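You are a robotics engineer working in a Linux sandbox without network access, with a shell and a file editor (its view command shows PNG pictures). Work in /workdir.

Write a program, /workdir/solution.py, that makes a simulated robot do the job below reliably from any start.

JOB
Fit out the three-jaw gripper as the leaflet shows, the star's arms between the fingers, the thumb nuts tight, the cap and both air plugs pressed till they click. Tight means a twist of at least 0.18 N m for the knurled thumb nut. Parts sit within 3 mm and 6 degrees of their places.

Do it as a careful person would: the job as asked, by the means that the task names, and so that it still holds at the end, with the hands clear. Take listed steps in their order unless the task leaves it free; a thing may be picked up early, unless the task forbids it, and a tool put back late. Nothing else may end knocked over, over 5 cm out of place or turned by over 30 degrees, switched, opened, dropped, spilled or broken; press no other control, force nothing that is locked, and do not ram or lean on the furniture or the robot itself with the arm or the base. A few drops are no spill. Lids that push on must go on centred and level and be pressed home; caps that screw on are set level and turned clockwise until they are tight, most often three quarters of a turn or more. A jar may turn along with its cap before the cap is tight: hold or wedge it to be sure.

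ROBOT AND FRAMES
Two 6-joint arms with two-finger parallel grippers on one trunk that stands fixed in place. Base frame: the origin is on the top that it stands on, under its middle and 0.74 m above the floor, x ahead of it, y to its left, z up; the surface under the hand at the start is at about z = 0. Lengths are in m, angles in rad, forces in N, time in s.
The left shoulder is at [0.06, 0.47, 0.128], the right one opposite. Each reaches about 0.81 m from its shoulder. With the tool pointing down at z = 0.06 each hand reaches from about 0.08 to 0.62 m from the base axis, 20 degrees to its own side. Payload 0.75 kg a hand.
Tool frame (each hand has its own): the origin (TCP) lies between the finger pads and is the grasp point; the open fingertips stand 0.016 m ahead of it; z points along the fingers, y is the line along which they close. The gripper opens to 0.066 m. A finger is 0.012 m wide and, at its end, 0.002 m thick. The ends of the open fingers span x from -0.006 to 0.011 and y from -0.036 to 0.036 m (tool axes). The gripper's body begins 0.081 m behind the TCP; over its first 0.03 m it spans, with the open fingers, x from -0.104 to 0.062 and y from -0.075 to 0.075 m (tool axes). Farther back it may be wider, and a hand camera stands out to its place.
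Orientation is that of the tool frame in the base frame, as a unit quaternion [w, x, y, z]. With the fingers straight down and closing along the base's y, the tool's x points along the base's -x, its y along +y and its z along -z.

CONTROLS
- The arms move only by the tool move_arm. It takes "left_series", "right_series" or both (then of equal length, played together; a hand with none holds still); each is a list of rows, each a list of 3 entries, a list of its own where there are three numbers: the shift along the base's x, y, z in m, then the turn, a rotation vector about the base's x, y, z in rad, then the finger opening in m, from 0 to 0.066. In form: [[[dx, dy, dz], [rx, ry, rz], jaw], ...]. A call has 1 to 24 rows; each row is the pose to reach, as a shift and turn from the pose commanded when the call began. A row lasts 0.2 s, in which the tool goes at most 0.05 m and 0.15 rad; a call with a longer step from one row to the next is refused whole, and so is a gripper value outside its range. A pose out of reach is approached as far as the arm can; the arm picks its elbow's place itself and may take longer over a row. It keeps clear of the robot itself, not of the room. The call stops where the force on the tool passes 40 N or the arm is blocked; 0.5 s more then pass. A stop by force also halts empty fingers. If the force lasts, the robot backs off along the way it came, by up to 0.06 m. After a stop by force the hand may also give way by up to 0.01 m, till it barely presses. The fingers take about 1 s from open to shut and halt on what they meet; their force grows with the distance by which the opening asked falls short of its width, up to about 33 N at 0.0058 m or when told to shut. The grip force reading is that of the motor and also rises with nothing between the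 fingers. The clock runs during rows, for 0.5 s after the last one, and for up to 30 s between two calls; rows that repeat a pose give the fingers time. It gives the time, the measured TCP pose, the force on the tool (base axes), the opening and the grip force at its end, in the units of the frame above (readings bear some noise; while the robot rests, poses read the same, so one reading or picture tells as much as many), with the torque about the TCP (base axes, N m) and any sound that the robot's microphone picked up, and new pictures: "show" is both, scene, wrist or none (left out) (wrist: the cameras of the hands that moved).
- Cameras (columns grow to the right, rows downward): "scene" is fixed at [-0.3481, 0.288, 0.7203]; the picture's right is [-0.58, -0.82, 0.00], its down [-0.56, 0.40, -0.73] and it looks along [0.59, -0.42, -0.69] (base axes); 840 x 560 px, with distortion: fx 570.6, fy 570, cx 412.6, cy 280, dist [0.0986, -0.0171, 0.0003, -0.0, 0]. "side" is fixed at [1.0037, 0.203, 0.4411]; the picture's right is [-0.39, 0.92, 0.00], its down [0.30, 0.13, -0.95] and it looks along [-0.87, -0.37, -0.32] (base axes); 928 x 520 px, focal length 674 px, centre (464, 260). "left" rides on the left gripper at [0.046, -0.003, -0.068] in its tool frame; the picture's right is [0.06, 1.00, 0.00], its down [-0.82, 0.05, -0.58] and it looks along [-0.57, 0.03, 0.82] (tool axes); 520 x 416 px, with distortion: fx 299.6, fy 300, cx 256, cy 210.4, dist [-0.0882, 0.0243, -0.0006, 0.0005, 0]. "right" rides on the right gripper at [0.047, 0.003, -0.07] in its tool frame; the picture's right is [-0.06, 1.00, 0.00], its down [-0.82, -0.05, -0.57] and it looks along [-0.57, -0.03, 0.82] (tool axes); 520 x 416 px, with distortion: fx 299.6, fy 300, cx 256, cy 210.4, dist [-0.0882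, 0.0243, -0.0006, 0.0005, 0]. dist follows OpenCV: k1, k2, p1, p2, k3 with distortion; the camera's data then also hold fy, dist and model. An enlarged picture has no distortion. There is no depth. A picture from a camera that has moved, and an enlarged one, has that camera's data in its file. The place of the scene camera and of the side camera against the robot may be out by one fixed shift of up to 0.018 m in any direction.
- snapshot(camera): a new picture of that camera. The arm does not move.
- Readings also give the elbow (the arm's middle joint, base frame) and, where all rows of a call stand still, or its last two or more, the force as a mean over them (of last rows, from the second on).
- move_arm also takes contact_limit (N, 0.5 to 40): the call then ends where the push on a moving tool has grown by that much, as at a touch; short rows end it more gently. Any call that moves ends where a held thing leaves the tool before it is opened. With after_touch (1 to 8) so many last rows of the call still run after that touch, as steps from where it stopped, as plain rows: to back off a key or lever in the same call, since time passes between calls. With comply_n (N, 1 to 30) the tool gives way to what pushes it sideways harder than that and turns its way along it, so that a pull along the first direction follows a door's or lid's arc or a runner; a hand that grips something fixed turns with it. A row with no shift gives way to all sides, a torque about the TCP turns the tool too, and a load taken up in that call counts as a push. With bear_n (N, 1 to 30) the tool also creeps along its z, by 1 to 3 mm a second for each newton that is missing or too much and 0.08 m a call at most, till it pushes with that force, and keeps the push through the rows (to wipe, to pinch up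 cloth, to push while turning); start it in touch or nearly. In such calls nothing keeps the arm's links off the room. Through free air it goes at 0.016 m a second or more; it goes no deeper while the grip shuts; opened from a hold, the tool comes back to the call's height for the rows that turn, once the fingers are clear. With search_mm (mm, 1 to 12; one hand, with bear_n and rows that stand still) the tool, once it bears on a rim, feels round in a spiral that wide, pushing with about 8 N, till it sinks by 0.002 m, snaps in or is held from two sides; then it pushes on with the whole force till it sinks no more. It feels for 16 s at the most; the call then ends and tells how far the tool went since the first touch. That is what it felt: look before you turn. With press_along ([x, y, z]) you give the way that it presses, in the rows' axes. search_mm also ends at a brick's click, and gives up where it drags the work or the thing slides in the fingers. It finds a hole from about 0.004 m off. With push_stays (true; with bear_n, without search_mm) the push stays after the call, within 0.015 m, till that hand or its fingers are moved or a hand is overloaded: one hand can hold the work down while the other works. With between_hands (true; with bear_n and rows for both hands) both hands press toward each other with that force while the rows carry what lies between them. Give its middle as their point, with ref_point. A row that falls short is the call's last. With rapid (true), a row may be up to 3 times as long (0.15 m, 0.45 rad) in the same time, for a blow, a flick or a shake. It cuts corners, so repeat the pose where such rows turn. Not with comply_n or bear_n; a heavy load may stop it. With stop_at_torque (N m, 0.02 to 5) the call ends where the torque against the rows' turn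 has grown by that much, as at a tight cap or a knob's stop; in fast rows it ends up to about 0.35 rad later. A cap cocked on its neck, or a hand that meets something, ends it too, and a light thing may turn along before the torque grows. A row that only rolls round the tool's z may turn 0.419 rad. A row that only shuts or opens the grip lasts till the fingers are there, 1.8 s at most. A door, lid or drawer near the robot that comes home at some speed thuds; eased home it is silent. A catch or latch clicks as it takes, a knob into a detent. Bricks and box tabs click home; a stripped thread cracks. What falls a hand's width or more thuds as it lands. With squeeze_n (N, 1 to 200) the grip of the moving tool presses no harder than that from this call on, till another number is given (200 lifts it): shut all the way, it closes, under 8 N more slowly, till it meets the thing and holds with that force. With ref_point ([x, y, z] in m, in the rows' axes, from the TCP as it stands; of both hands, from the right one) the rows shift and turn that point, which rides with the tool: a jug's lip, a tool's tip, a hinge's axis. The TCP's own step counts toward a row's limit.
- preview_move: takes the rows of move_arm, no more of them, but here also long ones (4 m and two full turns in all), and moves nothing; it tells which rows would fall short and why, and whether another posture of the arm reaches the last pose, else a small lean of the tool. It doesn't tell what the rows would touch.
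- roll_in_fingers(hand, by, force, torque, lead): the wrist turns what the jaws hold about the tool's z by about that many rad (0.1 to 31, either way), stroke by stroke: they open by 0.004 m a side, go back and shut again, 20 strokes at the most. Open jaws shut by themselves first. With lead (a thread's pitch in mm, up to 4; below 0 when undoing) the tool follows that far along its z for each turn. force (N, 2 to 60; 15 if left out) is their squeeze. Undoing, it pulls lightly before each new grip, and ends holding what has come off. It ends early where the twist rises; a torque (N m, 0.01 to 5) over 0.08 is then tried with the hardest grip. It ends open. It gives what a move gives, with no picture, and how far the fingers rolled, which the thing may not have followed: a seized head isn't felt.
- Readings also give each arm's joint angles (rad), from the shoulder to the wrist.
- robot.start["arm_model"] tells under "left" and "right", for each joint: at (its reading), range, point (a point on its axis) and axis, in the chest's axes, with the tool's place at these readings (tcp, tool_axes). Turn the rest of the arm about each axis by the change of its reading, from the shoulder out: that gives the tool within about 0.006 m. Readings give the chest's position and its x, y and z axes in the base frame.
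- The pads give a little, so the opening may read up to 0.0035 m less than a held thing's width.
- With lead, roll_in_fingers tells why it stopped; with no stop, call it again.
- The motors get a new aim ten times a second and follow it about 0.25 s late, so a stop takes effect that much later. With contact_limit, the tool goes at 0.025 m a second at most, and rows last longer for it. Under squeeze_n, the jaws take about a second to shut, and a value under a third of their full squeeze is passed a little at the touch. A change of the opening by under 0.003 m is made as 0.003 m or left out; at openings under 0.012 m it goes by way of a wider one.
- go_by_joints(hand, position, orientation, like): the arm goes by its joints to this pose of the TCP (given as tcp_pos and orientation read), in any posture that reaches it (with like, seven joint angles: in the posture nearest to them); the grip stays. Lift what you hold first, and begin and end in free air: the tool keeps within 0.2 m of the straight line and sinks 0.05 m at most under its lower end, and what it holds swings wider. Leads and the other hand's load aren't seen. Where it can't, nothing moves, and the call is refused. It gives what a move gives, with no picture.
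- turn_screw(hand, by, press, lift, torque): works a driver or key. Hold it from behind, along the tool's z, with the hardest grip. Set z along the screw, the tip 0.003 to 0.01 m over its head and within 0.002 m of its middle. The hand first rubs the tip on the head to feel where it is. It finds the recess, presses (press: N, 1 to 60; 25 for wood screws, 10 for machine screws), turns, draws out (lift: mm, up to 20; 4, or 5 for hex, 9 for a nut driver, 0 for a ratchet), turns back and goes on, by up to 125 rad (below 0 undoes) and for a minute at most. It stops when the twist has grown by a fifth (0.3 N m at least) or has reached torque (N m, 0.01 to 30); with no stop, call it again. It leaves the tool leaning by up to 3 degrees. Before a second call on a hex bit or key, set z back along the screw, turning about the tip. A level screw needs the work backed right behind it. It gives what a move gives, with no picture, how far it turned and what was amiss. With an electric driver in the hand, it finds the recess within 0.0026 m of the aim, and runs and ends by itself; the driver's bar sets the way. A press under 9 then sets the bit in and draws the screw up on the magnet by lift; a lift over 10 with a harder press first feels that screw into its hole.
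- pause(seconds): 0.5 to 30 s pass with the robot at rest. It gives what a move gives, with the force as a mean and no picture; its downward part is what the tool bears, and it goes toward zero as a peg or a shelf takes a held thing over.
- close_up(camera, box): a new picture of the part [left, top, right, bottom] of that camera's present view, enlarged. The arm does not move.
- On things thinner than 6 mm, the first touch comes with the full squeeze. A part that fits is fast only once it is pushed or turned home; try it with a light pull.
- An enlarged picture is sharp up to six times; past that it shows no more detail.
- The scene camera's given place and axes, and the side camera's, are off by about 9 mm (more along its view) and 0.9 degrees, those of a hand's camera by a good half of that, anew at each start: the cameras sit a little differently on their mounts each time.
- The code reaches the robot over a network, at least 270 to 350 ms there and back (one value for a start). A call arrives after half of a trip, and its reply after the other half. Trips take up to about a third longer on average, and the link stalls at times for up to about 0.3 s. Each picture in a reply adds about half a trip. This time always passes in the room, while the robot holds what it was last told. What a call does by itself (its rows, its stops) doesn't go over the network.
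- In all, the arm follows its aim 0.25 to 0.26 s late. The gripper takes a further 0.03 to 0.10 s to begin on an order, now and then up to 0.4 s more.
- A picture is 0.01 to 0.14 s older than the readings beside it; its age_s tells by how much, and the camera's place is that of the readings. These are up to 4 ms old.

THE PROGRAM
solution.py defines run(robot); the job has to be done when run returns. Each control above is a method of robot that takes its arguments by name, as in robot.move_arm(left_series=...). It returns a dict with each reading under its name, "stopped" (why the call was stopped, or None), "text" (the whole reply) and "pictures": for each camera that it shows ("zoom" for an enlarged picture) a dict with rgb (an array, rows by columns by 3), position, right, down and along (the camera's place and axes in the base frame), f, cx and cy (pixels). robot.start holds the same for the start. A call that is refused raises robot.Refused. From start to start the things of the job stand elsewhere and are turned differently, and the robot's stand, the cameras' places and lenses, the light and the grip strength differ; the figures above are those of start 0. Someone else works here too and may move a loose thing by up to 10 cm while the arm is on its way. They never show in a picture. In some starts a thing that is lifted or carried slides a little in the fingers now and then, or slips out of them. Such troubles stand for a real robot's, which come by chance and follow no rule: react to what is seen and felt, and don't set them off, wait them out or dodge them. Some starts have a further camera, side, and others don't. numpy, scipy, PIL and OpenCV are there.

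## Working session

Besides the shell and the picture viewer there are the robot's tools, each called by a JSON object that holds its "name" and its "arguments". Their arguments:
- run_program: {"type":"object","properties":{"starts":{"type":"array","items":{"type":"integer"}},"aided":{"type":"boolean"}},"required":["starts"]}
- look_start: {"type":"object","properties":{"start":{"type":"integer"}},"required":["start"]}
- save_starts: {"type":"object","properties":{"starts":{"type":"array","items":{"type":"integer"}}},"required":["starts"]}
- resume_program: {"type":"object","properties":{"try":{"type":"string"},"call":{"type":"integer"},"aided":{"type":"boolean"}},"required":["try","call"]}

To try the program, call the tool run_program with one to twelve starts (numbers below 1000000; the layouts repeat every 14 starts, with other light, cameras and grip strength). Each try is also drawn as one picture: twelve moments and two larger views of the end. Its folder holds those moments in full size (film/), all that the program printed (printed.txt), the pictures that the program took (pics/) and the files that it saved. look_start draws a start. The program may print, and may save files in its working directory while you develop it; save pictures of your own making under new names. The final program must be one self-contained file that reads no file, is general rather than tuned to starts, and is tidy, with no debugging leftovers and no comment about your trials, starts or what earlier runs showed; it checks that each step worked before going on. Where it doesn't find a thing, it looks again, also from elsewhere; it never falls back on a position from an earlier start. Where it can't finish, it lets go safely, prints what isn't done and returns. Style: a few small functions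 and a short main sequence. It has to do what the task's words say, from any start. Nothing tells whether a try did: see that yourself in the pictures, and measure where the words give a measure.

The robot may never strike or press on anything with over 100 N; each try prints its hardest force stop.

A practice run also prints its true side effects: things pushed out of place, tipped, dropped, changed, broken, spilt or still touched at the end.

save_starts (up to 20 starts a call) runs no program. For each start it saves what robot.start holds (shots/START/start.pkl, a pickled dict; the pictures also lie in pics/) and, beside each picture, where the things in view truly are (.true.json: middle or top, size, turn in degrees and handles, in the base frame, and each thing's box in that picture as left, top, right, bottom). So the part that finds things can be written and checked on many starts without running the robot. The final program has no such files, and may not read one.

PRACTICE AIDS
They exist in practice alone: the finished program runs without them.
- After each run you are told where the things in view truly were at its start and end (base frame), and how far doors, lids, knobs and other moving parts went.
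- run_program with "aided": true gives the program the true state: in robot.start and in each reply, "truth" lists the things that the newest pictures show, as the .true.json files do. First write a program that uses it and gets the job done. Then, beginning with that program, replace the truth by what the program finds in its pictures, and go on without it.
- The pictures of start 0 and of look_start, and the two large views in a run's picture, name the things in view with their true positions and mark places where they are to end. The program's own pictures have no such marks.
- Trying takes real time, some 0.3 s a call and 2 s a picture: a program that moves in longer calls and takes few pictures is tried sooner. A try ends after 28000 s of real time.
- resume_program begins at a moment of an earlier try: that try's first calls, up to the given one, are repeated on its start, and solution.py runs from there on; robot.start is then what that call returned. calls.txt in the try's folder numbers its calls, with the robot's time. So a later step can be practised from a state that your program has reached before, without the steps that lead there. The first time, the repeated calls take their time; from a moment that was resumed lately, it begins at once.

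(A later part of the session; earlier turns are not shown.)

```bash
cd /workdir && cat dev/src/00_geometry.py dev/src/10_models.py dev/src/30_arm.py
```

```text
"""Fits out the three-jaw gripper (here called the chuck, to tell it from the robot's hands).

Lengths are in mm. The world frame is the chuck's: its origin is on the table under the post, and
x points at the air ports. Things are found by fitting models of their edges to the hand cameras'
pictures, and each arm learns the error of its readings by looking at the chuck.
"""
import re
from contextlib import suppress
from functools import lru_cache

import cv2
import numpy as np
from numpy.linalg import inv, norm
from scipy.optimize import least_squares
from scipy.spatial import ConvexHull
from scipy.spatial.transform import Rotation


class Failed(Exception):
    """A step did not work."""


# ---------------------------------------------------------------- poses and shapes

def pose(at=(0, 0, 0), turn=(0, 0, 0)):
    """The 4 x 4 pose with this place and rotation vector."""
    T = np.eye(4)
    T[:3, :3], T[:3, 3] = cv2.Rodrigues(np.array(turn, float))[0], at
    return T


def placed(at=(0, 0, 0), yaw=0, pitch=0):
    """The pose at a place, turned about z and then about its own y, in degrees."""
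    return pose(at, (0, 0, np.radians(yaw))) @ pose(turn=(0, np.radians(pitch), 0))


def framed(at, axes):
    """The pose at a place in m with these three axes."""
    u, _, v = np.linalg.svd(np.transpose(axes))
    T = pose(np.multiply(at, 1000))
    T[:3, :3] = u @ v
    return T


def apply(T, points):
    return np.asarray(points, float) @ T[:3, :3].T + T[:3, 3]


def unit(vectors):
    return vectors / (norm(vectors, axis=-1, keepdims=True) + 1e-9)


def rotvec(T):
    return Rotation.from_matrix(T[:3, :3]).as_rotvec()


def twist(T, origin):
    """The shift and the rotation vector that lead from one pose to another."""
    return np.r_[T[:3, 3] - origin[:3, 3], rotvec(T @ inv(origin))]


def angle(T, origin):
    return np.degrees(norm(twist(T, origin)[3:]))


def raised(T, height):
    return pose((0, 0, height)) @ T


def heading(vector):
    return np.degrees(np.arctan2(vector[1], vector[0]))


def lean(T):
    """How many degrees the z axis of a pose is off the vertical."""
    return np.degrees(np.arccos(np.clip(T[2, 2], -1, 1)))


def line(a, b, n):
    """n samples of a straight edge, each a point and a direction."""
    a, step = np.array(a, float), np.subtract(b, a)
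    return np.c_[a + np.outer((np.arange(n) + .5) / n, step), np.tile(step / norm(step), (n, 1))]


def circle(x, y, z, r, n):
    a = np.arange(n) * 2 * np.pi / n
    return np.c_[x + r * np.cos(a), y + r * np.sin(a), z + 0 * a, -np.sin(a), np.cos(a), 0 * a]


class Solid:
    """A convex body with sampled edges. Without corners it is edges only and hides nothing."""

    def __init__(self, corners=(), edges=(), barrel=None):
        self.corners, self.edges, self.barrel = np.reshape(corners, (-1, 3)), list(edges), barrel
        self.planes = np.array([[0, 0, 0, 1e3]])
        if len(corners):
            self.planes = np.unique(ConvexHull(corners).equations.round(6), axis=0)

    def seen_from(self, eye):
        """Its edges, with the outline of a round side as seen from a point."""
        if not self.barrel:
            return self.edges
        x, y, r, z0, z1, n = self.barrel
        away = eye[:2] - (x, y)
        sides = np.radians(heading(away)) + np.arccos(r / max(norm(away), r)) * np.array([1, -1])
        return self.edges + [line((*at, z0), (*at, z1), n) for at in zip(x + r * np.cos(sides), y + r * np.sin(sides))]

    def outside(self, points):
        """How far each point lies outside each face."""
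        return points @ self.planes[:, :3].T + self.planes[:, 3]

    def hides(self, points, eye):
        a, b = self.outside(points) + .08, self.outside(eye) + .08
        t = a / (a - b + 1e-12)
        return np.where(b <= a, t, 0).max(1) < np.minimum(np.where(b > a, t, 1).min(1), 1)


def box(x0, x1, y, z0, z1, yaw=0, n=(24, 14, 6)):
    c = apply(placed(yaw=yaw), [(a, b, z) for a in (x0, x1) for b in (-y, y) for z in (z0, z1)])
    return Solid(c, [line(c[i], c[i + k], m) for k, m in zip((4, 2, 1), n)
                     for i in range(8) if not i & k])


def rod(r, z0, z1, out=0, yaw=0, n=48):
    x, y, _ = apply(placed(yaw=yaw), (out, 0, 0))
    corners = np.concatenate([circle(x, y, z, r, 20)[:, :3] for z in (z0, z1)])
    return Solid(corners, [circle(x, y, z, r, n) for z in (z0, z1)], (x, y, r, z0, z1, n // 3))


class Tube(Solid):
    """An open round wall with rounded rims, which is how a wound spring looks."""

    def __init__(self, r, wire, z0, z1):
        hull = rod(r + wire, z0, z1)
        super().__init__(hull.corners, barrel=hull.barrel)
        self.r, self.wire, self.ends = r, wire, (z0, z1)

    def seen_from(self, eye):
        at, along = np.hsplit(np.concatenate([circle(0, 0, z, self.r, 30) for z in self.ends]), 2)
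        aside = self.wire * unit(np.cross(along, at - eye))
        return super().seen_from(eye) + [np.c_[at + aside, along], np.c_[at - aside, along]]

    def hides(self, points, eye):
        rays = (eye - points) / (norm((eye - points)[:, :2], axis=1, keepdims=True) + 1e-9)
        nearest = -(rays * points)[:, :2].sum(1)
        chord = np.sqrt(np.maximum(nearest ** 2 + self.r ** 2 - norm(points[:, :2], axis=1) ** 2, 0))
        crossings = np.array([nearest - chord, nearest + chord])
        z = points[:, 2] + crossings * rays[:, 2]
        return ((chord > 0) & (crossings > 0) & (z > self.ends[0]) & (z < self.ends[1])).any(0)


def ring(r, z, out=0, yaw=0, n=48):
    x, y, _ = apply(placed(yaw=yaw), (out, 0, 0))
    return Solid(edges=[circle(x, y, z, r, n)])


def hidden(model, points, eye):
    return np.any([solid.hides(points, eye) for solid in model], axis=0)


def edges(model, eye):
    return np.concatenate([edge for solid in model for edge in solid.seen_from(eye)])


def cloud(model):
    return edges(model, np.array([0, 0, 1e3]))[:, :3]


def seen_edges(model, T, covers=()):
    """The edges that a camera sees of a model at T, behind (model, pose) pairs that may cover it."""
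    found = edges(model, inv(T)[:3, 3])
    for cover, at in [(model, T), *covers]:
        found = found[~hidden(cover, apply(inv(at) @ T, found[:, :3]), inv(at)[:3, 3])]
    return found


# ---------------------------------------------------------------- the things of the job

JAWS, PORTS = (60, 180, 300), (-14.74, 14.74)
STUD, PORT = 69, 78.6
CHUCK = [box(-85, 85, 85, 0, 10, n=(20, 20, 1)), box(50, 89, 34, 44.6, 74.8),
         rod(61.5, 37.6, 81.4, n=120), ring(60.5, 82.4, n=120),
         rod(5, 82.4, 113.8, n=24), rod(3.5, 113.8, 122, n=24)]
for jaw in JAWS:
    CHUCK += [box(26.7, 82.6, 12.35, 68.3, 90, jaw, (36, 20, 6)),
              rod(3, 90, 112, STUD, jaw, 18), rod(2.9, 90, 100.7, 50, jaw, 12),
              ring(3.6, 82.7, 50, jaw + 46, 12), ring(3.6, 82.7, 50, jaw + 74, 12)]
for port in PORTS:
    CHUCK += [ring(8.55, 74.8, PORT, port, 32), ring(3.95, 74.8, PORT, port, 24)]


@lru_cache
def fingers(gap):
    """The hand's two fingers in its tool frame, with the edges that its camera sees."""
    both = []
    for side in (1, -1):
        c = np.array([(x, side * (gap / 2 - .1 + y), 16 - back) for back in (0, 25, 70)
                      for x in (8.5 + .173 * back, -1.5 - .356 * back)
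                      for y in (.1 * back, 1.6 + .504 * back)])
        both.append(Solid(c, [line(c[0], c[2], 20), line(c[0], c[1], 6),
                              line(c[2], c[6], 30), line(c[1], c[5], 30)]))
    return both


# ---------------------------------------------------------------- arms

JOINTS = [0, 1, 3, 4, 5, 6]
MARGINS = np.array([.1, .1, .3, 1.8, .03, .15])     # how far plans keep the joints from their ends
OPEN, TRAVEL, BERTH = 66, 190, 150      # widest opening, height for travel, berth given to the trunk
TOUCH = 12                              # an upward force that friction alone does not explain


class Arm:
    """One arm, with what it has learnt about the errors of its readings."""

    def __init__(self, robot, side):
        self.robot, self.side, self.reply = robot, side, robot.start
        model, chest = robot.start["arm_model"][side], np.array(robot.start["chest position"])
        self.pivots = (np.array(model["point"])[JOINTS] + chest) * 1000
        self.axes, self.rest, self.limits = (np.array(model[k])[JOINTS] for k in ("axis", "at", "range"))
        self.rest_tool = framed(model["tcp"] + chest, model["tool_axes"])
        self.wide = Picture(robot.start["pictures"][side])
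        self.eye = self.read_eye = inv(self.read) @ self.wide.read      # the camera in the tool frame
        self.base = self.mean_base = np.eye(4)                          # the base in the world frame
        self.aim, self.jaw = self.read, OPEN                            # what was last commanded
        self.offsets, self.clicked = np.zeros(6), False
        self.table = None                                               # the table's colour to its camera
        self.held = None                                                # (part, pose in the tool frame)

    def reading(self, name):
        return np.array(self.reply[f"{self.side}_{name}"])

    @property
    def read(self):
        """The tool's pose in the base frame, as read."""
        turn = Rotation.from_quat(np.roll(self.reading("orientation"), -1)).as_rotvec()
        return pose(self.reading("tcp_pos") * 1000, turn)

    @property
    def joints(self):
        """The joint readings, made finer by the reading of the tool's pose."""
        joints = self.reading("joint angles")[JOINTS]
        T, J = self.forward(joints)
        return joints + np.linalg.solve(J, twist(self.read, T))

    @property
    def wrist(self):
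        """How far the last joint has rolled the tool about its z."""
        return -self.joints[5] * np.sign(self.axes[5, 2])

    @property
    def gap(self):
        return self.reading("finger_gap") * 1000

    @property
    def push(self):
        return self.reading("contact_force")[2]

    @property
    def tool(self):
        """The tool's true pose in the world."""
        return self.base @ self.error(self.joints, self.offsets) @ self.read

    @property
    def camera(self):
        return self.tool @ self.eye

    @property
    def shoulder(self):
        return apply(self.base, self.pivots[1])

    def forward(self, joints):
        """The tool's pose in the base frame at these joint angles, and its Jacobian."""
        T, pivots, axes = np.eye(4), [], []
        for pivot, axis, turn in zip(self.pivots, self.axes, joints - self.rest):
            pivots.append(apply(T, pivot))
            axes.append(T[:3, :3] @ axis)
            T = T @ pose(pivot, axis * turn)
            T[:3, 3] -= T[:3, :3] @ pivot
        T = T @ self.rest_tool
        return T, np.c_[np.cross(axes, T[:3, 3] - pivots), axes].T

    def error(self, joints, offsets):
        return self.forward(joints + offsets)[0] @ inv(self.forward(joints)[0])

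    def solve(self, goal, margin=1):
        """The joint readings that bring the tool to a pose in the world, or None if none do well."""
        goal, joints = inv(self.base) @ goal, self.rest.copy()
        joints[5] += np.radians(heading((inv(goal) @ self.rest_tool)[:, 0])) * np.sign(self.axes[5, 2])
        for _ in range(25):
            T, J = self.forward(joints)
            step = np.linalg.solve(J, twist(goal, T))
            joints += step / max(1, abs(step).max() / .3)
            if abs(step).max() < 1e-3:
                joints = (joints - self.offsets + np.pi) % (2 * np.pi) - np.pi
                room = np.minimum(joints - self.limits[:, 0], self.limits[:, 1] - joints)
                return joints if (room > margin * MARGINS).all() else None
        return None

    def call(self, control, **arguments):
        try:
            reply = getattr(self.robot, control)(**arguments)
        except self.robot.Refused as refusal:
            raise Failed(f"the {self.side} arm refused: {refusal}") from None
        if control != "preview_move":
            self.reply = {**self.reply, **reply}
            self.clicked |= bool(re.search("heard:.*(snap|click)", reply["text"]))
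        return reply

    def series(self, aims):
        """The argument that takes the tool through these poses of the base frame, a row each."""
        steps = [twist(T, self.aim) for T in aims]
        return {f"{self.side}_series": [[(step[:3] / 1000).tolist(), step[3:].tolist(), self.jaw / 1000]
                                        for step in steps]}

    def follow(self, aims, rows=24, **options):
        """Commands poses of the base frame, so many to a call. Tells why it stopped, if it did."""
        while aims:
            some, aims = aims[:rows], aims[rows:]
            reply = self.call("move_arm", **self.series(some), **options)
            self.aim = some[-1]
            if reply["stopped"] or "out of reach" in reply["text"]:     # the command is now where the tool is
                self.aim, aims = self.read, aims and [some[-1], *aims]
            if reply["stopped"]:
                return reply["stopped"]
        return None

    def reset(self):
        """In free air, commands the pose that is read, after which the command is known exactly."""
        aim = self.read
        self.call("go_by_joints", hand=self.side, position=self.reading("tcp_pos").tolist(),
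                  orientation=self.reading("orientation").tolist(), like=self.reading("joint angles").tolist())
        self.aim = aim

    def path(self, goals, step, lead=0, fade=False):
        """The poses to command for straight lines through goals in the world.

        The joints lag behind their commands. That lag is kept up, unless it is to fade on the way;
        lead is added to it.
        """
        joints, read = self.joints, self.read
        lag = np.linalg.solve(self.forward(joints)[1], twist(self.aim, read))
        rest = inv(self.error(joints, lag) @ read) @ self.aim
        way = [(joints, read[:3, 3])]
        for goal in goals:
            (joints, at), end = way[-1], self.solve(goal, .3)
            if end is None:
                raise Failed(f"the {self.side} arm cannot reach {goal[:3, 3].round()}")
            shift = self.forward(end)[0][:3, 3] - at
            n = int(max(norm(shift) / step, abs(end - joints).sum() / .12)) + 1
            way += [(joints + t * (end - joints), at + t * shift) for t in np.arange(1, n + 1) / n]
        aims = []
        for k, (joints, at) in enumerate(way[1:], 2):
            T = self.forward(joints + lag * (1 - fade * k / len(way)) + lead)[0]
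            aims.append(pose(at - self.forward(joints)[0][:3, 3]) @ T @ rest)
        return aims

    def move(self, *goals, step=35, lead=0, fade=False):
        stopped = self.follow(self.path(goals, step, lead, fade))
        if stopped:
            raise Failed(f"the {self.side} arm {stopped}")

    def route(self, goal):
        """The stops on a way to a pose from above, over the chuck and well round the trunk."""
        def clear(T):
            away = T[:2, 3] - self.base[:2, 3]
            return pose((*away * max(BERTH / norm(away) - 1, 0), 0)) @ T

        height = max(TRAVEL, self.tool[2, 3], goal[2, 3])
        first, last = (raised(T, height - T[2, 3]) for T in (self.tool, goal))
        ends = [self.solve(clear(T)) for T in (first, last)]
        halfway = self.base @ self.forward(np.mean([self.joints if end is None else end for end in ends], 0))[0]
        halfway[:3, 3] = (clear(first) + clear(last))[:3, 3] / 2
        stops = [first, clear(first), clear(halfway), clear(last), last]
        if norm(first[:2, 3] - last[:2, 3]) < 30 and angle(first, last) < 30:
            stops = [first, last]
        return [T for T in map(self.within_reach, stops) if T is not None] + [goal]

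    def within_reach(self, T):
        """A pose, drawn toward the shoulder if the arm needs that, or None."""
        inward = placed(yaw=self.outward(T[:3, 3]))[:3, 0]
        tries = (pose(-inward * back) @ T for back in range(0, 160, 20))
        return next((T for T in tries if self.solve(T) is not None), None)

    def travel(self, goal):
        self.move(*self.route(goal), fade=True)

    def clear_rows(self, aims):
        """Through how many of these commands the robot would go without falling short."""
        short = aims and re.search(r"short: rows? (\d+)", self.call("preview_move", **self.series(aims))["text"])
        return int(short[1]) - 1 if short else len(aims)

    def allows(self, goal):
        """Whether the robot, which keeps clear of itself, would go to a pose."""
        aims = self.path(self.route(goal), 100, fade=True)
        aims = aims[::-(len(aims) // 12 + 1)][::-1]
        return self.clear_rows(aims) == len(aims)

    def settle(self, goal, within, tries=6):
        """Corrects the tool's pose until it is this near to a goal, or it bears on something."""
        for _ in range(tries):
            tool = self.tool
            miss = twist(goal, tool)
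            near = norm(miss[:2]) < within and -1.5 * within < miss[2] < 3 and norm(miss[3:]) < .02
            if near or self.push > TOUCH:
                return
            shift = .7 * miss[:3] * (1, 1, not 0 < miss[2] < 3)
            self.move(pose(tool[:3, 3] + shift, .7 * miss[3:]) @ pose(-tool[:3, 3]) @ tool, step=4)

    def close_in(self, goal):
        """Brings the tool along its z to a pose, unless it meets something."""
        self.move(goal @ pose((0, 0, -24)))
        self.settle(goal @ pose((0, 0, -24)), 2.2, 3)
        if self.push < TOUCH:
            self.move(goal @ pose((0, 0, -5)), step=6)
            self.settle(goal, 1.2)

    def press(self, most):
        """Pushes straight down, giving way to the sides, until there is a click or so many newtons."""
        for _ in range(25):
            force = self.reading("contact_force")
            if self.clicked or norm(force) > most or self.follow([pose((*force[:2] / 14, -2.5)) @ self.aim]):
                break

    def ease(self):
        """Takes the push off whatever the hand bears on."""
        for _ in range(4):
            if self.push > 6:
                self.follow([pose(self.reading("contact_force") / (5, 5, 1.7)) @ self.aim])

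    def rise(self, height):
        """Lifts straight up. The joints that stick as they turn back are given a start."""
        self.move(raised(self.tool, height), step=6, lead=(0, -.025, -.011, 0, .003, 0))

    def roll(self, turn, step, **options):
        """Turns the tool about its z by the wrist alone. Tells why it stopped, if it did."""
        n = int(abs(turn) / step) + 1
        aims = [self.aim @ pose(turn=(0, 0, turn * k / n)) for k in range(1, n + 1)]
        return self.follow(aims, min(int(3 / step), 24), **options)

    def grip(self, opening):
        self.jaw = opening
        self.follow([self.aim])

    def look(self, at=None, span=None):
        """A picture from the hand: the whole view, or enlarged to span mm round a point in the world."""
        if at is None:
            return Picture(self.call("snapshot", camera=self.side)["pictures"][self.side])
        at = apply(inv(self.camera), at)
        half = np.clip(span * self.wide.focal[0] / at[2] / self.wide.size[1], .17, 1) * self.wide.size / 2
        middle = np.clip(self.wide.project(at), half, self.wide.size - half)
        window = np.r_[middle - half, middle + half].astype(int).tolist()
        return Picture(self.call("close_up", camera=self.side, box=window)["pictures"]["zoom"])

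    def covers(self, others=()):
        """The fingers and other (model, pose) pairs that may hide things, in the camera's frame."""
        view = inv(self.camera)
        return [(fingers(round(self.gap - 1)), inv(self.eye))] + [(model, view @ T) for model, T in others]

    def outward(self, at):
        """The heading from the shoulder to a point."""
        return heading(np.subtract(at[:2], self.shoulder[:2]))

    def around(self, swing, out, height, pitch=0):
        """A pose of the tool, swing degrees from straight ahead toward the other arm."""
        yaw = -swing * np.sign(self.pivots[1, 1])
        return self.base @ placed((*self.pivots[1, :2], 0), yaw) @ down((out, 0, height), 0, pitch)

    def park(self):
        self.travel(self.around(25, 230, 230))
```

```bash
cd /workdir && cat dev/src/40_calib.py dev/src/60_plan.py dev/src/70_work.py dev/src/80_screw.py
```

```text
# ---------------------------------------------------------------- calibration

def find_fingertips(arm):
    """Sets the camera's place on the tool by where it sees the open fingers."""
    guesses, fits = [raised(inv(arm.read_eye), depth) for depth in range(-30, 31, 3)], []
    for swing in (25, 45, 5):
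        arm.travel(arm.around(swing, 230, 200, 15))
        picture, model = arm.look(apply(arm.tool, (3, 0, 16)), 100), fingers(arm.gap)
        fits += [fit(picture, model, T, (6, 6, 6, .15, .15, .15), 2)
                 for T in search(picture, model, guesses, grid(np.eye(4), 16, 1), .8)]
        if best(fits)[1] > .75:
            break
    if best(fits)[1] < .5:
        raise Failed(f"the {arm.side} camera does not show the fingertips")
    arm.eye = inv(best(fits)[0])


def find_chuck(arm, span, yaws):
    """The chuck's pose in the camera's frame from a rough idea of it, or None."""
    picture, guess = arm.look(), inv(arm.camera)
    found = search(picture, CHUCK, [guess @ placed(yaw=yaw) for yaw in yaws], grid(guess, span, 4), 2.5)
    T, _ = best(fit(picture, CHUCK, T, (30, 30, 15, 5, 5, 5), 10, arm.covers()) for T in found)
    T, match = best(fit(picture, CHUCK, T @ placed(yaw=yaw), (30, 30, 15, 5, 5, 5), 3, arm.covers())
                    for yaw in (0, 120, 240))
    return (T, picture) if match > .4 else None


def adjust(arm, sightings, eye):
    """Fits the base's place, the joints' offsets and the camera's mount to sightings of the chuck."""
    def unpack(x):
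        base = pose(x[:3], (0, 0, x[3]))
        return base, np.r_[0, x[4:9]], pose(np.add(x[9:12], (0, 0, 16)), x[12:]) @ pose((0, 0, -16)) @ eye

    def misses(x):
        base, offsets, mount = unpack(x)
        found = [[x[2] / 1.5], x[4:9] / (.015, .015, .06, .06, .03), x[9:12] / .4, x[12:] / .008]
        for joints, read, chuck in sightings:
            T = base @ arm.error(joints, offsets) @ read @ mount @ chuck
            found += [(apply(T, (0, 0, 90)) - (0, 0, 90)) / .25, rotvec(T) / .003]
        return np.concatenate(found)

    joints, read, chuck = sightings[0]
    rough = inv(read @ eye @ chuck)
    start = np.r_[rough[:2, 3], 0, np.radians(heading(rough[:, 0])), np.zeros(11)]
    solution = least_squares(misses, start, x_scale="jac", loss="soft_l1", f_scale=2).x
    arm.base, arm.offsets, arm.eye = unpack(solution)
    arm.mean_base = arm.base


def calibrate(arm, other):
    """Finds the chuck and learns the arm's errors from views of it in several postures."""
    arm.reset()
    find_fingertips(arm)
    eye, sightings = arm.eye, []
    for swing, out in ((85, 310), (70, 340), (75, 400), (55, 370)):
        arm.base = arm.mean_base = pose((-150, 0, 0)) if other is None else other.base
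        arm.travel(arm.around(swing, out, 280, 10))
        seen = find_chuck(arm, *((120, range(-180, 180, 6)) if other is None else (60, (-6, 0, 6))))
        if seen:
            break
    else:
        raise Failed("the chuck was not found")
    for view in ((0, 40, 200, 0), (70, 45, 170, 0), (-50, 50, 190, 0), (0, 130, 210, -25), None):
        if seen:
            sightings.append((arm.joints, seen[1].read @ inv(arm.read_eye), seen[0]))
            adjust(arm, sightings, eye)
        if view:
            turn, back, height, pitch = view
            yaw = arm.outward((0, 0)) + turn * np.sign(arm.pivots[1, 1])
            arm.travel(placed((20, 0, 0), yaw) @ down((-back + 30, 0, height), 0, pitch))
            seen = find_chuck(arm, 16, (-3, 0, 3))
    if len(sightings) < 4:
        raise Failed(f"the {arm.side} arm could not be calibrated")


# ---------------------------------------------------------------- planning

def obstacles(bench, skip=None):
    """Points that the hand must not meet, points that it had better keep away from, and vain poses."""
    covered = bench.ground > 0
    hard = [apply(T, cloud(model)) for model, T in bench.fixtures()]
    soft = [apply(thing.pose, thing.part.points) for thing in bench.loose if thing is not skip]
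    ground = np.c_[CELLS[covered][:, :2], bench.ground[covered]]
    return np.concatenate(hard), np.concatenate([ground, *soft]), bench.vain


def room(solids, tool, points):
    """How far the solids of a hand stay from these points, up to 30 mm."""
    local = apply(inv(tool), points)
    local = local[(abs(local) < (135, 105, 230)).all(1) & (local[:, 2] < 46)]
    return min(solid.outside(local).max(1).min(initial=30) for solid in solids)


def effort(arm, tool, width, hard, soft, vain):
    """What speaks against holding something that wide at a pose: infinite where it cannot be done."""
    tilt, solids = 180 - lean(tool), fingers(width + 10) + HAND
    corners = apply(tool, np.concatenate([solid.corners for solid in solids]))
    tried = any(norm(T[:3, 3] - tool[:3, 3]) < 12 and angle(T, tool) < 25 for T in vain)
    if tilt > 52 or corners[:, 2].min() < .5 or tried:
        return np.inf
    clear = room(solids, tool, hard)
    joints = arm.solve(tool) if clear > 1 else None
    if joints is None or arm.solve(raised(tool, 70)) is None:
        return np.inf
    crowded = min(clear, room(solids, tool, soft))
    leaflet = max(0, (NEAR[0] + 30 - corners[:, 2] / 2 - corners[:, 0]).max())
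    reach = norm(apply(tool, (0, 0, -200)) - arm.shoulder)
    return ((tilt / 20) ** 2 + abs(joints[5]) * .7 + (reach / 540) ** 12 + (200 / reach) ** 6
            + 30 / (max(crowded, 0) + 2) + 3 * max(-crowded, 0) + leaflet / 8)


def choices(arm, places, grip, width):
    """The (pose, obstacles, thing) places at which a grip can be held, each after its effort, best first."""
    rated = [(effort(arm, T @ grip, width, *around), T, thing) for T, around, thing in places]
    return sorted((one for one in rated if one[0] < np.inf), key=lambda one: one[0])


def plan(bench, things, targets):
    """The best way to bring one of some like things to one of the targets, or None.

    Gives the arm, the grip, its width, the thing, the pose by which it is taken and the target.
    """
    part, ways = things[0].part, []
    sources = [(thing.pose @ twin, around, thing) for thing in things
               for around in [obstacles(bench, thing)] for twin in part.twins]
    around = obstacles(bench)
    for arm in bench.arms:
        for grip, width in part.grips:
            takes = choices(arm, sources, grip, width)
            puts = takes and choices(arm, [(T, around, None) for T in targets], grip, width)
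            ways.append((arm, grip, width, takes, puts))
    for _ in range(40):
        ways = [way for way in ways if way[3] and way[4]]
        if not ways:
            break
        arm, grip, width, takes, puts = min(ways, key=lambda way: way[3][0][0] + way[4][0][0])
        refused = next((some for some in (puts, takes) if not bench.use(arm).allows(some[0][1] @ grip)), None)
        if refused is None:
            return arm, grip, width, takes[0][2], takes[0][1], puts[0][1]
        del refused[0]
    return None


def free_places(bench, part, rest):
    """Poses in which a part can be put down on bare table, as near to both arms as may be."""
    bare = 4 * cv2.distanceTransform(np.pad(bench.ground == 0, 1).astype(np.uint8), cv2.DIST_L2, 3)[1:-1, 1:-1]
    spots, places = CELLS[bare > part.size / 2 + 18] * (1, 1, 0), []
    for thing in bench.loose:
        spots = spots[norm(spots - thing.middle, axis=1) > (part.size + thing.part.size) / 2 + 25]
    for _ in range(4):
        if not len(spots):
            break
        spot = spots[np.max([norm(spots - arm.shoulder, axis=1) for arm in bench.arms], 0).argmin()]
        places += [pose(spot) @ part.lying(rest, yaw) @ twin for yaw in range(0, 360, 20)
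                   for twin in part.twins[::6 if rest[1] % 180 else 24]]
        spots = spots[norm(spots - spot, axis=1) > 80]
    return places


# ---------------------------------------------------------------- handling

def sight(arm, part, guesses, span, doubt, bodies=(), axes=None):
    """A part's pose in the world from a close-up and rough poses, with its match in edges and colour."""
    picture, view = arm.look(apply(guesses[0], part.middle), part.size + 2 * span), inv(arm.camera)
    axes, guesses = view if axes is None else view @ axes, [view @ T for T in guesses]
    tries = [(T, doubt, 1) for T in search(picture, part.model, guesses, grid(axes, span, 1), .8)]
    return likeliest(arm, picture, part, [(guesses[0], doubt, 1.4), *tries], 2.5, bodies, axes)


def inspect(arm):
    """Finds how the held part sits in the fingers."""
    part, held = arm.held
    if arm.gap < 5:
        raise Failed(f"the {part.name} slipped out")
    guesses = [arm.tool @ placed(PAD, 0, pitch) @ pose(-PAD) @ held for pitch in (0, -12, 12, -25, 25)]
    T, match, _ = sight(arm, part, guesses, 5, (2, 1, 2, 2, 5, 2), axes=arm.tool)
    if match > .25:
        arm.held = part, inv(arm.tool) @ T


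def trim(bench, at):
    """Makes the world agree with the chuck as the hand sees it now near a point."""
    arm = bench.arm
    picture = arm.look(at, 110)
    others = bench.fixtures()[2:] + [(part.model, arm.tool @ T) for part, T in filter(None, [arm.held])]
    T, match = fit(picture, CHUCK, inv(arm.camera), (3, 3, 3, .3, .3, .3), 3, arm.covers(others))
    if match > .3:
        arm.base = inv(arm.camera @ T) @ arm.base


def pick(bench, arm, grip, width, thing, T):
    """Takes a thing that was last seen at T."""
    part = thing.part
    bench.use(arm).jaw = width + 16
    arm.travel(T @ grip @ pose((0, 0, -55)))
    bench.loose.remove(thing)
    seen = recognise(bench, part, thing.middle, part.lowest(T), T)
    if seen is None:
        raise Failed(f"the {part.name} is no longer there")
    now = min((seen.pose @ twin for twin in part.twins), key=lambda now: angle(now, T))
    if angle(now, T) > 15 or norm(seen.middle - thing.middle) > 15:
        bench.loose.append(seen)
        return False
    tool = now @ grip
    bench.vain.append(tool)
    arm.close_in(tool)
    if arm.tool[2, 3] > tool[2, 3] + 3.5:
        raise Failed(f"the fingers met something beside the {part.name}")
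    arm.ease()
    arm.grip(0)
    if not -4.5 < arm.gap - width < 3.5:
        raise Failed(f"the fingers did not close well on the {part.name}")
    bench.vain.clear()
    arm.held = part, inv(arm.tool) @ now
    arm.rise(40)
    inspect(arm)
    return True


def let_go(arm):
    """Opens the fingers a little and leaves upward."""
    arm.ease()
    arm.held = None
    arm.grip(min(arm.gap + 18, OPEN))
    arm.rise(45)


def set_down(bench, target):
    """Puts the held part on the table."""
    arm = bench.arm
    part, tool = arm.held[0], target @ inv(arm.held[1])
    arm.travel(raised(tool, 25))
    inspect(arm)
    tool = target @ inv(arm.held[1])
    arm.move(raised(tool, 6), step=6)
    arm.settle(raised(tool, -2), 1.5)
    bench.loose.append(Thing(part, arm.tool @ arm.held[1]))
    let_go(arm)


def steer(arm, goal, sink, slack):
    """A step down that also draws the held part to within slack of the upright line through its goal."""
    T = arm.tool @ arm.held[1]
    miss = twist(goal, T)
    shift = .6 * miss[:2] * max(1 - slack / (norm(miss[:2]) + 1e-6), 0)
    arm.move(pose(T[:3, 3] + (*shift, -sink), .6 * miss[3:]) @ pose(-T[:3, 3]) @ arm.tool)


def lower(arm, goal):
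    """Brings the held part down into its place. Tells whether it got there."""
    part, waits = arm.held[0], 0
    for _ in range(50):
        at = (arm.tool @ arm.held[1])[:3, 3]
        over, home = at[2] - part.entry, at[2] < goal[2, 3] + (5 if part.clicks else 2.5)
        if arm.clicked or arm.push > (8 if home else TOUCH):
            return arm.clicked or home
        if arm.gap < 5:
            break
        wait = 0 < over < 5 and norm(at[:2] - goal[:2, 3]) > .6 and waits < 8
        waits += wait
        steer(arm, goal, .3 if wait else 5 if over > 10 else 2.5 if over > -3 else 3.5, .6 * (over < -3))
    return False


def insert(bench, goal):
    """Fits the held part to the chuck, and lets go of it."""
    arm, part = bench.arm, bench.arm.held[0]
    arm.travel(raised(goal, part.entry + 38 - goal[2, 3]) @ inv(arm.held[1]))
    arm.move(raised(goal, part.entry + 22 - goal[2, 3]) @ inv(arm.held[1]))
    for aside in (0, 0, 0, 1, -1) * 2:
        inspect(arm)
        trim(bench, (*goal[:2, 3], part.entry))
        if lower(arm, pose(arm.tool[:3, 0] * (aside, aside, 0)) @ goal):
            if part.clicks:
                arm.press(33)
            return let_go(arm)
        arm.ease()
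        arm.rise(part.entry + 18 - (arm.tool @ arm.held[1])[2, 3])
    raise Failed(f"the {part.name} does not go in")


def seated(bench, part, goal, travel=0):
    """Looks whether a part sits at its goal, or up to travel mm lower. Sitting badly, it is loose."""
    guesses = [raised(goal, -drop) for drop in range(0, travel + 1, 3)]
    T, match, colour = sight(bench.arm, part, guesses, 4, (3, 3, 4, 3, 3, 5), bench.fixtures())
    there = match > .42 or match > .2 and colour > .25
    bench.loose = [thing for thing in bench.loose if norm(thing.pose[:3, 3] - goal[:3, 3]) > 18]
    turned = lean(T) if len(part.twins) > 3 else min(angle(T @ twin, goal) for twin in part.twins)
    askew = match > .4 and (norm(T[:2, 3] - goal[:2, 3]) > 3.5 or T[2, 3] > goal[2, 3] + 3.5 or turned > 5)
    if there and askew and not bench.clicked:
        bench.loose.append(Thing(part, T))
        return False
    return there or bench.clicked


def overlook(bench):
    """Takes the hand to where its camera sees the whole chuck."""
    arm = bench.arm
    arm.jaw = OPEN
    arm.travel(placed((20, 0, 0), arm.outward((0, 0))) @ down((-10, 0, 215), 0))
    arm.reset()
    trim(bench, (0, 0, 90))


def free_hand(bench):
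    """After a failure: puts down what the hand holds, and forgets what may have been disturbed."""
    arm = bench.arm
    if arm.held and arm.gap > 5 and not arm.clicked:
        part, held = arm.held
        for rest in part.rests:
            places = [(T, obstacles(bench), None) for T in free_places(bench, part, rest)]
            for _, target, _ in choices(arm, places, inv(held), round(arm.gap))[:1]:
                return set_down(bench, target)
    arm.held = None
    if arm.tool[2, 3] < TRAVEL - 30:
        let_go(arm)


def bring(bench, part, goal):
    """One go at a step: fits a part, or moves it to where that can be done. Tells whether it is fitted."""
    if not bench.loose_ones(part):
        survey(bench, part)
    things = bench.loose_ones(part)
    if not things:
        raise Failed(f"no {part.name} was found")
    way = plan(bench, things, [goal @ twin for twin in part.twins])
    if way:
        if not pick(bench, *way[:-1]):
            return False
        insert(bench, way[-1])
        if not seated(bench, part, goal):
            raise Failed(f"the {part.name} does not sit well")
        return True
    for rest in part.rests:
        way = plan(bench, things, free_places(bench, part, rest))
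        if way:
            if pick(bench, *way[:-1]):
                set_down(bench, way[-1])
            return False
    bench.loose = [thing for thing in bench.loose if thing not in things]
    bench.vain.clear()
    raise Failed(f"no hand can take the {part.name}")


# ---------------------------------------------------------------- fastening

ENOUGH, AMPLE = .23, .36    # readings of the wrist's torque, friction included, for a tight nut
KNURL, ASTRIDE = 26, 37     # a nut's width, and the opening with which the fingers go round it


def stand_over(bench, at, point, width):
    """Brings the better hand upright over a place. Gives the pose that has a point of the tool there."""
    around = obstacles(bench)
    stands = [(effort(arm, T, width, *around), arm, T) for arm in bench.arms
              for T in [down(at, yaw) @ pose(-point) for yaw in range(0, 360, 15)]]
    for cost, arm, tool in sorted(stands, key=lambda one: one[0])[:16]:
        if cost < np.inf and bench.use(arm).allows(tool):
            arm.jaw = ASTRIDE
            arm.travel(raised(tool, 44))
            arm.reset()
            trim(bench, at)
            return tool
    raise Failed(f"no hand can stand over {np.round(at)}")


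def press_home(bench, part, goal):
    """Presses with the shut fingertips on a part that sits in its place, till it clicks."""
    tool = stand_over(bench, apply(goal, (0, 0, part.points[:, 2].max())), TIP, 0)
    arm = bench.arm
    arm.grip(0)
    arm.close_in(raised(tool, 2))
    arm.press(39)
    let_go(arm)
    if not arm.clicked:
        raise Failed(f"the {part.name} does not click")


def take_stand(bench, nut):
    """Brings a hand down round a nut. Gives its pose there, and how far it can roll back and forth."""
    tool = stand_over(bench, nut[:3, 3], np.array([0, 0, 32]), KNURL)
    arm, around, ends = bench.arm, obstacles(bench), []
    arm.close_in(tool)
    for way in (-1, 1):
        turns = [pose(turn=(0, 0, turn)) for turn in way * np.arange(.2, 3.3, .2)
                 if abs(arm.wrist + turn) < 3.05]
        free = [effort(arm, tool @ turn, KNURL, *around) < np.inf for turn in turns] + [False]
        clear = min(free.index(False), arm.clear_rows([arm.aim @ turn for turn in turns]))
        ends.append(way * .2 * (clear - 1))
    if ends[1] - ends[0] < .5:
        raise Failed("there is no room to turn the nut")
    return tool, ends


def tighten(arm):
    """Turns the held nut on in a few small steps. Gives the most torque that was read."""
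    peak = 0
    for _ in range(4):
        arm.roll(.035, 1)
        peak = max(peak, arm.reading("wrist_torque")[2])
        if peak > AMPLE:
            break
    return peak


def screw(bench, nut):
    """Screws down a nut that rests on its stud, stroke by stroke, until it is tight at this pose."""
    tool, (back, forth) = take_stand(bench, nut)
    arm, turned, stopped, wanted = bench.arm, 0, None, AMPLE - .05
    first, last = arm.wrist + back, arm.wrist + forth
    while turned < (THREAD + 3) * 2 * np.pi:
        arm.roll(first - arm.wrist, .4)
        arm.settle(tool @ pose(turn=(0, 0, back)), 1.2, 4)
        arm.grip(0)
        if not -6 < arm.gap - KNURL < 3:
            raise Failed("the nut is not on its stud")
        if not stopped:
            stopped = arm.roll(last - arm.wrist, .15, stop_at_torque=.2)
            if stopped and "torque" not in stopped:
                raise Failed(f"the {arm.side} arm {stopped}")
        elif tighten(arm) > wanted:
            return let_go(arm)
        else:
            stopped, wanted = None, max(wanted - .02, ENOUGH)
        turned += max(arm.wrist - first, .5)
        arm.grip(ASTRIDE)
    raise Failed("the nut does not become tight")
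```

```bash
cd /workdir && cat dev/hooks.py dev/build.sh dev/ed.py dev/e32.py dev/t36.py dev/t43.py dev/off.py; cat dev/sum.sh dev/tq.sh dev/show.sh
```

```text
# ======== dev hooks
import pickle as _pk, time as _tm, traceback as _tb, os as _os
np.set_printoptions(precision=2, suppress=True, linewidth=220)
_O = open('out.txt', 'w'); _N = [0, 0]; _T0=_tm.time()
def out(*a): print(_N[0], *a, file=_O, flush=True)
_R = open('raw.pkl', 'wb'); _call0 = Arm.call
PARTS={p.name:p for p in (SPRING,STAR,CAP,FINGER,NUT,PLUG)}
START=int(_os.getcwd().split('start')[-1]); _B=[None]; _S=[]
def _things(l): return [(t.part.name,t.pose) for t in l]
def _call(self, control, **k):
    r = _call0(self, control, **k); _N[0] += 1
    _pk.dump((_N[0], self.side, control, k, {a: b for a, b in r.items() if a not in ('pictures',)}), _R); _R.flush()
    for c, p in r.get('pictures', {}).items():
        b=_B[0]
        _pk.dump(dict(pic=p, side=self.side, tool=self.tool, eye=self.eye, gap=self.gap, base=self.base, held=None if self.held is None else (self.held[0].name, self.held[1]), truth=r.get('truth'), table=self.table, bench=b and dict(base=b.base,loose=_things(b.loose),fitted=_things(b.fitted))), open(f'p{_N[0]:04d}.pkl', 'wb'))
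    if control=='preview_move' and 'every row' not in r['text']: out('   ? ',r['text'][:150])
    if control not in ('snapshot', 'close_up', 'preview_move'):
        extra = [l for l in r['text'].split('\n') if not l.startswith(('left_', 'right_', 'chest', 'time', 'left joints', 'right joints', 'stops so far', 'stopped'))]
        T = self.tool
        out('   .', self.side[0], len(k.get(self.side+'_series','')), 't%.0f' % r['time'], T[:3, 3].round(1), np.degrees(T[:2, 2]).round(1), 'F', self.reading('contact_force'), 'tz%.2f'%self.reading('wrist_torque')[2], 'w%.0f'%np.degrees(self.wrist), 'gap %.1f' % self.gap, (r['stopped'] or '')[:70], ' | '.join(extra)[:170])
    return r
Arm.call = _call
_fit0 = fit; _F = open('fits.pkl', 'wb'); _M=[]
def fit(picture, model, guess, doubt, reach, covers=(), axes=None):
    T, m = _fit0(picture, model, guess, doubt, reach, covers, axes); _M.append(round(float(m),2))
    _pk.dump((_N[0], next((n for n, p in PARTS.items() if p.model is model), 'chuck' if model is CHUCK else 'other'), guess, T, m), _F); _F.flush()
    return T, m
def _wrap(name,before=None,after=None):
    f=globals()[name]
    def g(*a,**k):
        s=before(*a,**k) if before else None; _M.clear()
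        r=f(*a,**k)
        if after: after(s,r,*a,**k)
        return r
    globals()[name]=g
def _d(T,O): return twist(T,O)[:3].round(1), np.degrees(twist(T,O)[3:]).round(1)
def _ps(T): return f'{T[:3,3].round(1)} lean {lean(T):.0f} yaw {heading(T[:,0]):.0f}'
_wrap('recognise',None,lambda s,r,b,p,at,fl,e=None: out('RECOG',p.name,at.round(),r and _ps(r.pose),_M,'' if e is None or not r else _d(r.pose,e)))
_wrap('inspect',lambda a:a.held[1],lambda s,r,a: out('inspect',max(_M),a.held[1][:3,3].round(1),*_d(a.held[1],s)))
_wrap('trim',lambda b,at:b.arm.base,lambda s,r,b,at: out('trim',_M,(apply(b.arm.base@inv(s),at)-at).round(1),_d(b.arm.base,s)[1]))
_wrap('steer',None,lambda s,r,a,g,*_: out('at',*_d(a.tool@a.held[1],g)))
_wrap('lower',None,lambda s,r,a,g: out('LOWER',a.held[0].name,r))
_wrap('sight',None,lambda s,r,a,p,g,*x,**k: a.held or out('SIGHT',p.name,round(r[1],2),round(r[2],2),*_d(r[0],g[0])))
_wrap('plan',lambda *a:_tm.process_time(),lambda s,r,b,t,g: out('PLAN',t[0].part.name,'cpu %.0f'%(_tm.process_time()-s),r and (r[0].side,'tilt %.0f/%.0f'%(180-lean(r[4]@r[1]),180-lean(r[5]@r[1])),'from',_ps(r[4]),'to',_ps(r[5]))))
_wrap('take_stand',None,lambda s,r,b,n: out('STAND',b.arm.side,np.degrees([b.arm.wrist,*r[1]]).round()))
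_wrap('tighten',None,lambda s,r,a: out('TIGHTEN',r))
_wrap('scan',None,lambda s,r,b: (out('SCAN',[t.part.name for t in b.loose]),np.save('ground.npy',b.ground)))
def _step(b,p,g):
    _B[0]=b; out('STEP',p.name,g[:3,3].round(),'wall %.0f cpu %.0f'%(_tm.time()-_T0,_tm.process_time()))
    _pk.dump(dict(arms=[{k:v for k,v in a.__dict__.items() if k not in('robot','wide','held','reply')} for a in b.arms],arm=b.arms.index(b.arm),base=b.base,loose=_things(b.loose),fitted=_things(b.fitted),ground=b.ground,n=_N[0],start=_S[0]),open(f'ck_{len(b.fitted)}.pkl','wb'))
_wrap('do_step',_step)
_print=print
def print(*a,**k):
    if 'file' not in k: out('PRINT',*a)
    _print(*a,**k)
def restore(robot,f):
    st=_pk.load(open(f,'rb')); now=robot.start; s0=st['start']
    _S[0]=s0; robot.start=s0; arms=[Arm(robot,'left'),Arm(robot,'right')]; robot.start=now
    for a,d in zip(arms,st['arms']): a.__dict__.update(d); a.reply={**s0,**now}
    b=Bench(arms); b.arm=arms[st['arm']]; b.base=st['base']; b.ground=st['ground']; _B[0]=b
    b.loose,b.fitted=([Thing(PARTS[n],T) for n,T in st[k]] for k in ('loose','fitted'))
    return b
_run0=run
def run(robot):
    _S.append(robot.start)
    try: (globals().get('experiment') or _run0)(robot)
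    except Exception: out('CRASH',_tb.format_exc()); raise
    finally: out('END wall %.0f cpu %.0f'%(_tm.time()-_T0,_tm.process_time()))
#!/bin/bash
# build.sh [experiment.py] ; build.sh final
cd /workdir
if [ "$1" = final ]; then cat dev/src/*.py > solution.py; else cat dev/src/*.py dev/hooks.py $1 > solution.py; fi
python3 -c "import ast;ast.parse(open('solution.py').read())"
import glob
def sub(a,b,f=None):
    fs=[g for g in ([f] if f else sorted(glob.glob('/workdir/dev/src/*.py'))) if a in open(g).read()]
    assert len(fs)==1 and open(fs[0]).read().count(a)==1,(fs,a)
    s=open(fs[0]).read(); open(fs[0],'w').write(s.replace(a,b))
def put(name,text,ind=''):
    """replace function/method `name` (def at indent ind) by text ('' deletes)"""
    import re
    pat=re.compile(r'^'+ind+r'def '+name+r'\(.*?(?=^'+(r'\S' if not ind else r' {0,4}\S')+r'|\Z)',re.S|re.M)
    fs=[g for g in sorted(glob.glob('/workdir/dev/src/*.py')) if pat.search(open(g).read())]
    assert len(fs)==1,(name,fs)
    s=open(fs[0]).read(); m=pat.search(s); old=m.group(0); tail=old[len(old.rstrip('\n')):]
    open(fs[0],'w').write(s[:m.start()]+(text.strip('\n')+tail if text else '')+s[m.end():])

_drop=[False]; _rise0=Arm.rise
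def _rise(self,h):
    if h==40 and self.held and _drop[0]:
        _drop[0]=False; _rise0(self,_HI); self.grip(self.gap+7); self.grip(0); out('PRINT DROP')
    else: _rise0(self,h)
Arm.rise=_rise; _HI=40
def screw(b,nut): pass
_seated0=seated
def seated(b,p,g,travel=0): return _seated0(b,p,raised(g,6),6) if p is NUT and g[2,3]<105 else _seated0(b,p,g,travel)
_do0=do_step
def do_step(b,p,g):
    _drop[0]=True
    try: _do0(b,p,g)
    except Failed as e:
        out('PRINT GAVEUP',e)
        with suppress(Failed): free_hand(b)
        b.fitted.append(Thing(p,pose((0,0,10))))
def print(*a,**k):
    if 'file' in k: return _print(*a,**k)
    out('PRINT',*a)
"""re-run recognise on logged pictures, compare with the logged result"""
from off import *
import re
class A:
    def __init__(s,d): s.d=d; s.camera=d['cam']; s.table=d['table']; s.gap=d['gap']; s.eye=d['eye']; s.tool=d['tool']
    def look(s,*a): return s.d['P']
    covers=Arm.covers
class B:
    def __init__(s,d): s.arm=A(d); s.base=d['bench']['base']; s.fitted=[Thing(PARTS[n],T) for n,T in d['bench']['fitted']]
    fixtures=Bench.fixtures
def redo(R,l):
    n=int(l.split()[0]); part=PARTS[l.split()[2]]; d=loadp(f'{R}/p{n:04d}.pkl')
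    v=[np.array(x.replace(',',' ').split(),float) for x in re.findall(r'\[([^]]*)\]',l)]
    old=None if 'None' in l else (v[1],float(re.search(r'lean (\d+)',l)[1]))
    hover=d['gap']<62; exp=None; floor=6
    if hover:
        c=[T for nm,T in loadp(sorted(f for f in glob.glob(R+'/p*.pkl') if int(f[-8:-4])<n)[-1])['bench']['loose'] if nm==part.name and norm(apply(T,part.middle)-v[0])<2]
        if c: exp=c[0]
        else:
            g=[f for f in fits(R) if f[0]==n][-1][2]; exp=d['cam']@g
        floor=part.lowest(exp)
    t=time.time(); r=recognise(B(d),part,v[0],floor,exp)
    return n,part,d,old,r,hover,time.time()-t
if __name__=='__main__':
  ims=[]
  for R in sys.argv[1:]:
    R='/workdir/runs/'+R.replace('_','_start'); o=[]; ts=[]; seen=[]
    for l in open(R+'/out.txt'):
        if ' RECOG ' not in l: continue
        key=(l.split()[2],np.array(re.search(r'\[([^]]*)\]',l)[1].split(),float),'None' in l,'array' in l)
        if any(k[0]==key[0] and k[2:]==key[2:] and norm(k[1]-key[1])<3 for k in seen): continue
        seen.append(key)
        n,part,d,old,r,hover,t=redo(R,l); ts.append(t)
        same=(old is None and r is None) or (old is not None and r is not None and norm(r.pose[:3,3]-old[0])<(1.5 if hover else 5) and abs(lean(r.pose)-old[1])<5)
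        if not same:
            o.append(f"{n}{'h' if hover else ''} {part.name} {old and (old[0].round(),old[1])} > {r and (r.pose[:3,3].round(),round(lean(r.pose)))}".replace('array',''))
            im=draw(d['P'],[(part.model,inv(d['cam'])@r.pose)] if r else [],1,cov(d)); cv2.putText(im,R[-2:]+' %d '%n+part.name,(5,30),0,1,(0,0,255),2); ims.append(cv2.resize(im,None,fx=.6,fy=.6,interpolation=cv2.INTER_AREA))
    print(R[14:],len(ts),'%.1fs'%np.mean(ts),'\n  '.join(['']+o),flush=True)
  while len(ims)%6: ims.append(ims[0]*0)
  if ims: cv2.imwrite('/workdir/tmp/r_%s.png'%sys.argv[1],np.vstack([np.hstack(ims[i:i+6]) for i in range(0,len(ims),6)]))
"""t43.py RUN:n,n : redo recognise, show result even if rejected"""
from off import *
import off,t36
l0=off.likeliest; last=[]
def lk(*a):
    r=l0(*a); last[:]=r; return r
off.likeliest=lk
ims=[]
for a in sys.argv[1:]:
    R,ns=a.split(':'); ns=ns.split(','); R='/workdir/runs/'+R.replace('_','_start')
    for l in open(R+'/out.txt'):
        if ' RECOG ' not in l or l.split()[0] not in ns: continue
        n,p,d,old,r,hover,t=t36.redo(R,l); T,m,c=last
        print(R[14:].replace('start',''),n,p.name,'h' if hover else ' ','%s %3.0f %4.0f m%.2f c%.2f'%(' '.join('%4.0f'%x for x in apply(T,p.middle)),lean(T),heading(T[:,2]) if lean(T)>3 else 0,m,c),bool(r),flush=True)
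        ims.append(draw(d['P'],[(p.model,inv(d['cam'])@T)],1,cov(d))[48:368,100:420])
while len(ims)%6: ims.append(ims[0]*0)
cv2.imwrite('/workdir/tmp/a.png',np.vstack([np.hstack(ims[i:i+6]) for i in range(0,len(ims),6)]))
"""offline helpers: from off import *"""
import glob,pickle,sys,os,time
sys.path.insert(0,'/workdir/dev')
for _f in sorted(glob.glob('/workdir/dev/src/*.py')): exec(compile(open(_f).read(),_f,'exec'),globals())
np.set_printoptions(precision=2,suppress=True,linewidth=200)
from mont import mont
def loadp(f):
    d=pickle.load(open(f,'rb')); d['P']=Picture(d['pic']); d['cam']=d['tool']@d['eye']; return d
def draw(P,items,s=2,covers=(),img=None):
    im=cv2.resize(P.rgb[:,:,::-1],None,fx=s,fy=s,interpolation=cv2.INTER_CUBIC) if img is None else img
    for k,(model,T) in enumerate(items):
        S=seen_edges(model,T,covers)
        if not len(S): continue
        at=P.project(apply(T,S[:,:3]))
        for u in at[P.shows(at)]: cv2.circle(im,(int(((u[0]+.5)*s-.5)*16),int(((u[1]+.5)*s-.5)*16)),14,[(255,0,255),(0,255,0),(0,128,255),(255,255,0)][k%4],-1,cv2.LINE_AA,4)
    return im
def fits(run):
    f=open(run+'/fits.pkl','rb'); o=[]
    while 1:
        try:o.append(pickle.load(f))
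        except EOFError: return o
def cov(d): return [(fingers(d['gap']-1),inv(d['eye']))]
import json
TN={'green spring':'spring','pusher star':'star','gripper finger':'finger','red cap':'cap','knurled thumb nut':'nut','blue air plug':'plug'}
PARTS={p.name:p for p in (SPRING,STAR,CAP,FINGER,NUT,PLUG)}
def truth(s):
    d={}
    for f in glob.glob(f'/workdir/shots/{s%14}/pics/*.true.json'):
        for t in json.load(open(f))['things']: d[(t['name'],tuple(t['centre']))]=t
    return [(TN.get(t['name'],t['name']),np.array(t['centre'])*1000,t) for t in d.values()]
def raw(run):
    f=open(run+'/raw.pkl','rb'); o=[]
    while 1:
        try:o.append(pickle.load(f))
        except EOFError: return o
class _R: pass
def replay(run):
    """yield n, arm (with aim), args for each move"""
    ck=pickle.load(open(run+'/ck_0.pkl','rb')); r=_R(); r.start=ck['start']; arms={s:Arm(r,s) for s in('left','right')}
    for n,side,c,k,rep in raw(run):
        if c!='move_arm': continue
        a=arms[side]; a.reply=rep; row=k[side+'_series'][-1]
        if rep['stopped']: a.aim=a.read
        else:
            T=pose(turn=row[1])@a.aim; T[:3,3]=a.aim[:3,3]+np.multiply(row[0],1000); a.aim=T
        yield n,a,k
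#!/bin/bash
# sum.sh RUN : one compact line per event
for d in /workdir/runs/$1_start*; do echo -n "== ${d##*_}: "; awk '
/ STEP /{printf "| %s@%s ",$3,$1} / LOWER .*False/{printf "x "} / TIGHTEN /{printf "T%s ",substr($3,1,1)} / STAND /{printf "S%s ",substr($3,1,1)}
/ PLAN /{printf "P%s ",($6=="None")?"0":substr($6,3,1) ($8 ~ /^0\/0/ ? "" : substr($8,1,length($8)-2))} / PRINT /{$1="";$2="";gsub(/Trying again: /,"");printf "<%s> ",substr($0,3,60)} / CRASH/{printf "CRASH "} / END /{print "END",$1,$4}' $d/out.txt; done
#!/bin/bash
# torque history per nut
for d in /workdir/runs/$1_start*; do echo -n "${d##*_}:"; sed -E 's/\[[^]]*\]//g' $d/out.txt | awk '/ STAND /{printf "\n   "; on=1; tot=0; pw=""} / STEP /{on=0} on&&$2=="."{for(i=1;i<=NF;i++){if($i~/^tz/)t=substr($i,3); if($i~/^w-?[0-9]/)w=substr($i,2); if($i=="gap")g=$(i+1)}; if(g<30&&pw!=""&&w>pw)tot+=w-pw; if($0~/torque grew/)printf " S@%.1f",tot/360; else if(g<30&&pg<30&&$4==1&&w-pw>=0&&w-pw<5)printf " %s",t; pw=w; pg=g} / TIGHTEN /{printf " %s;",substr($3,1,1)}'; echo; done
#!/bin/bash
# compact log: merges 'at' lines into preceding move
awk '/^[0-9]+ at /{sub(/^[0-9]+ at/,"");printf " @%s",$0;next}{printf "\n%s",$0}END{print ""}' $1 | sed -E 's/ +/ /g; s/\[ /[/g; s/ \]/]/g; s/ tilt / /; s/ move / /' | cut -c1-${2:-190}
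```

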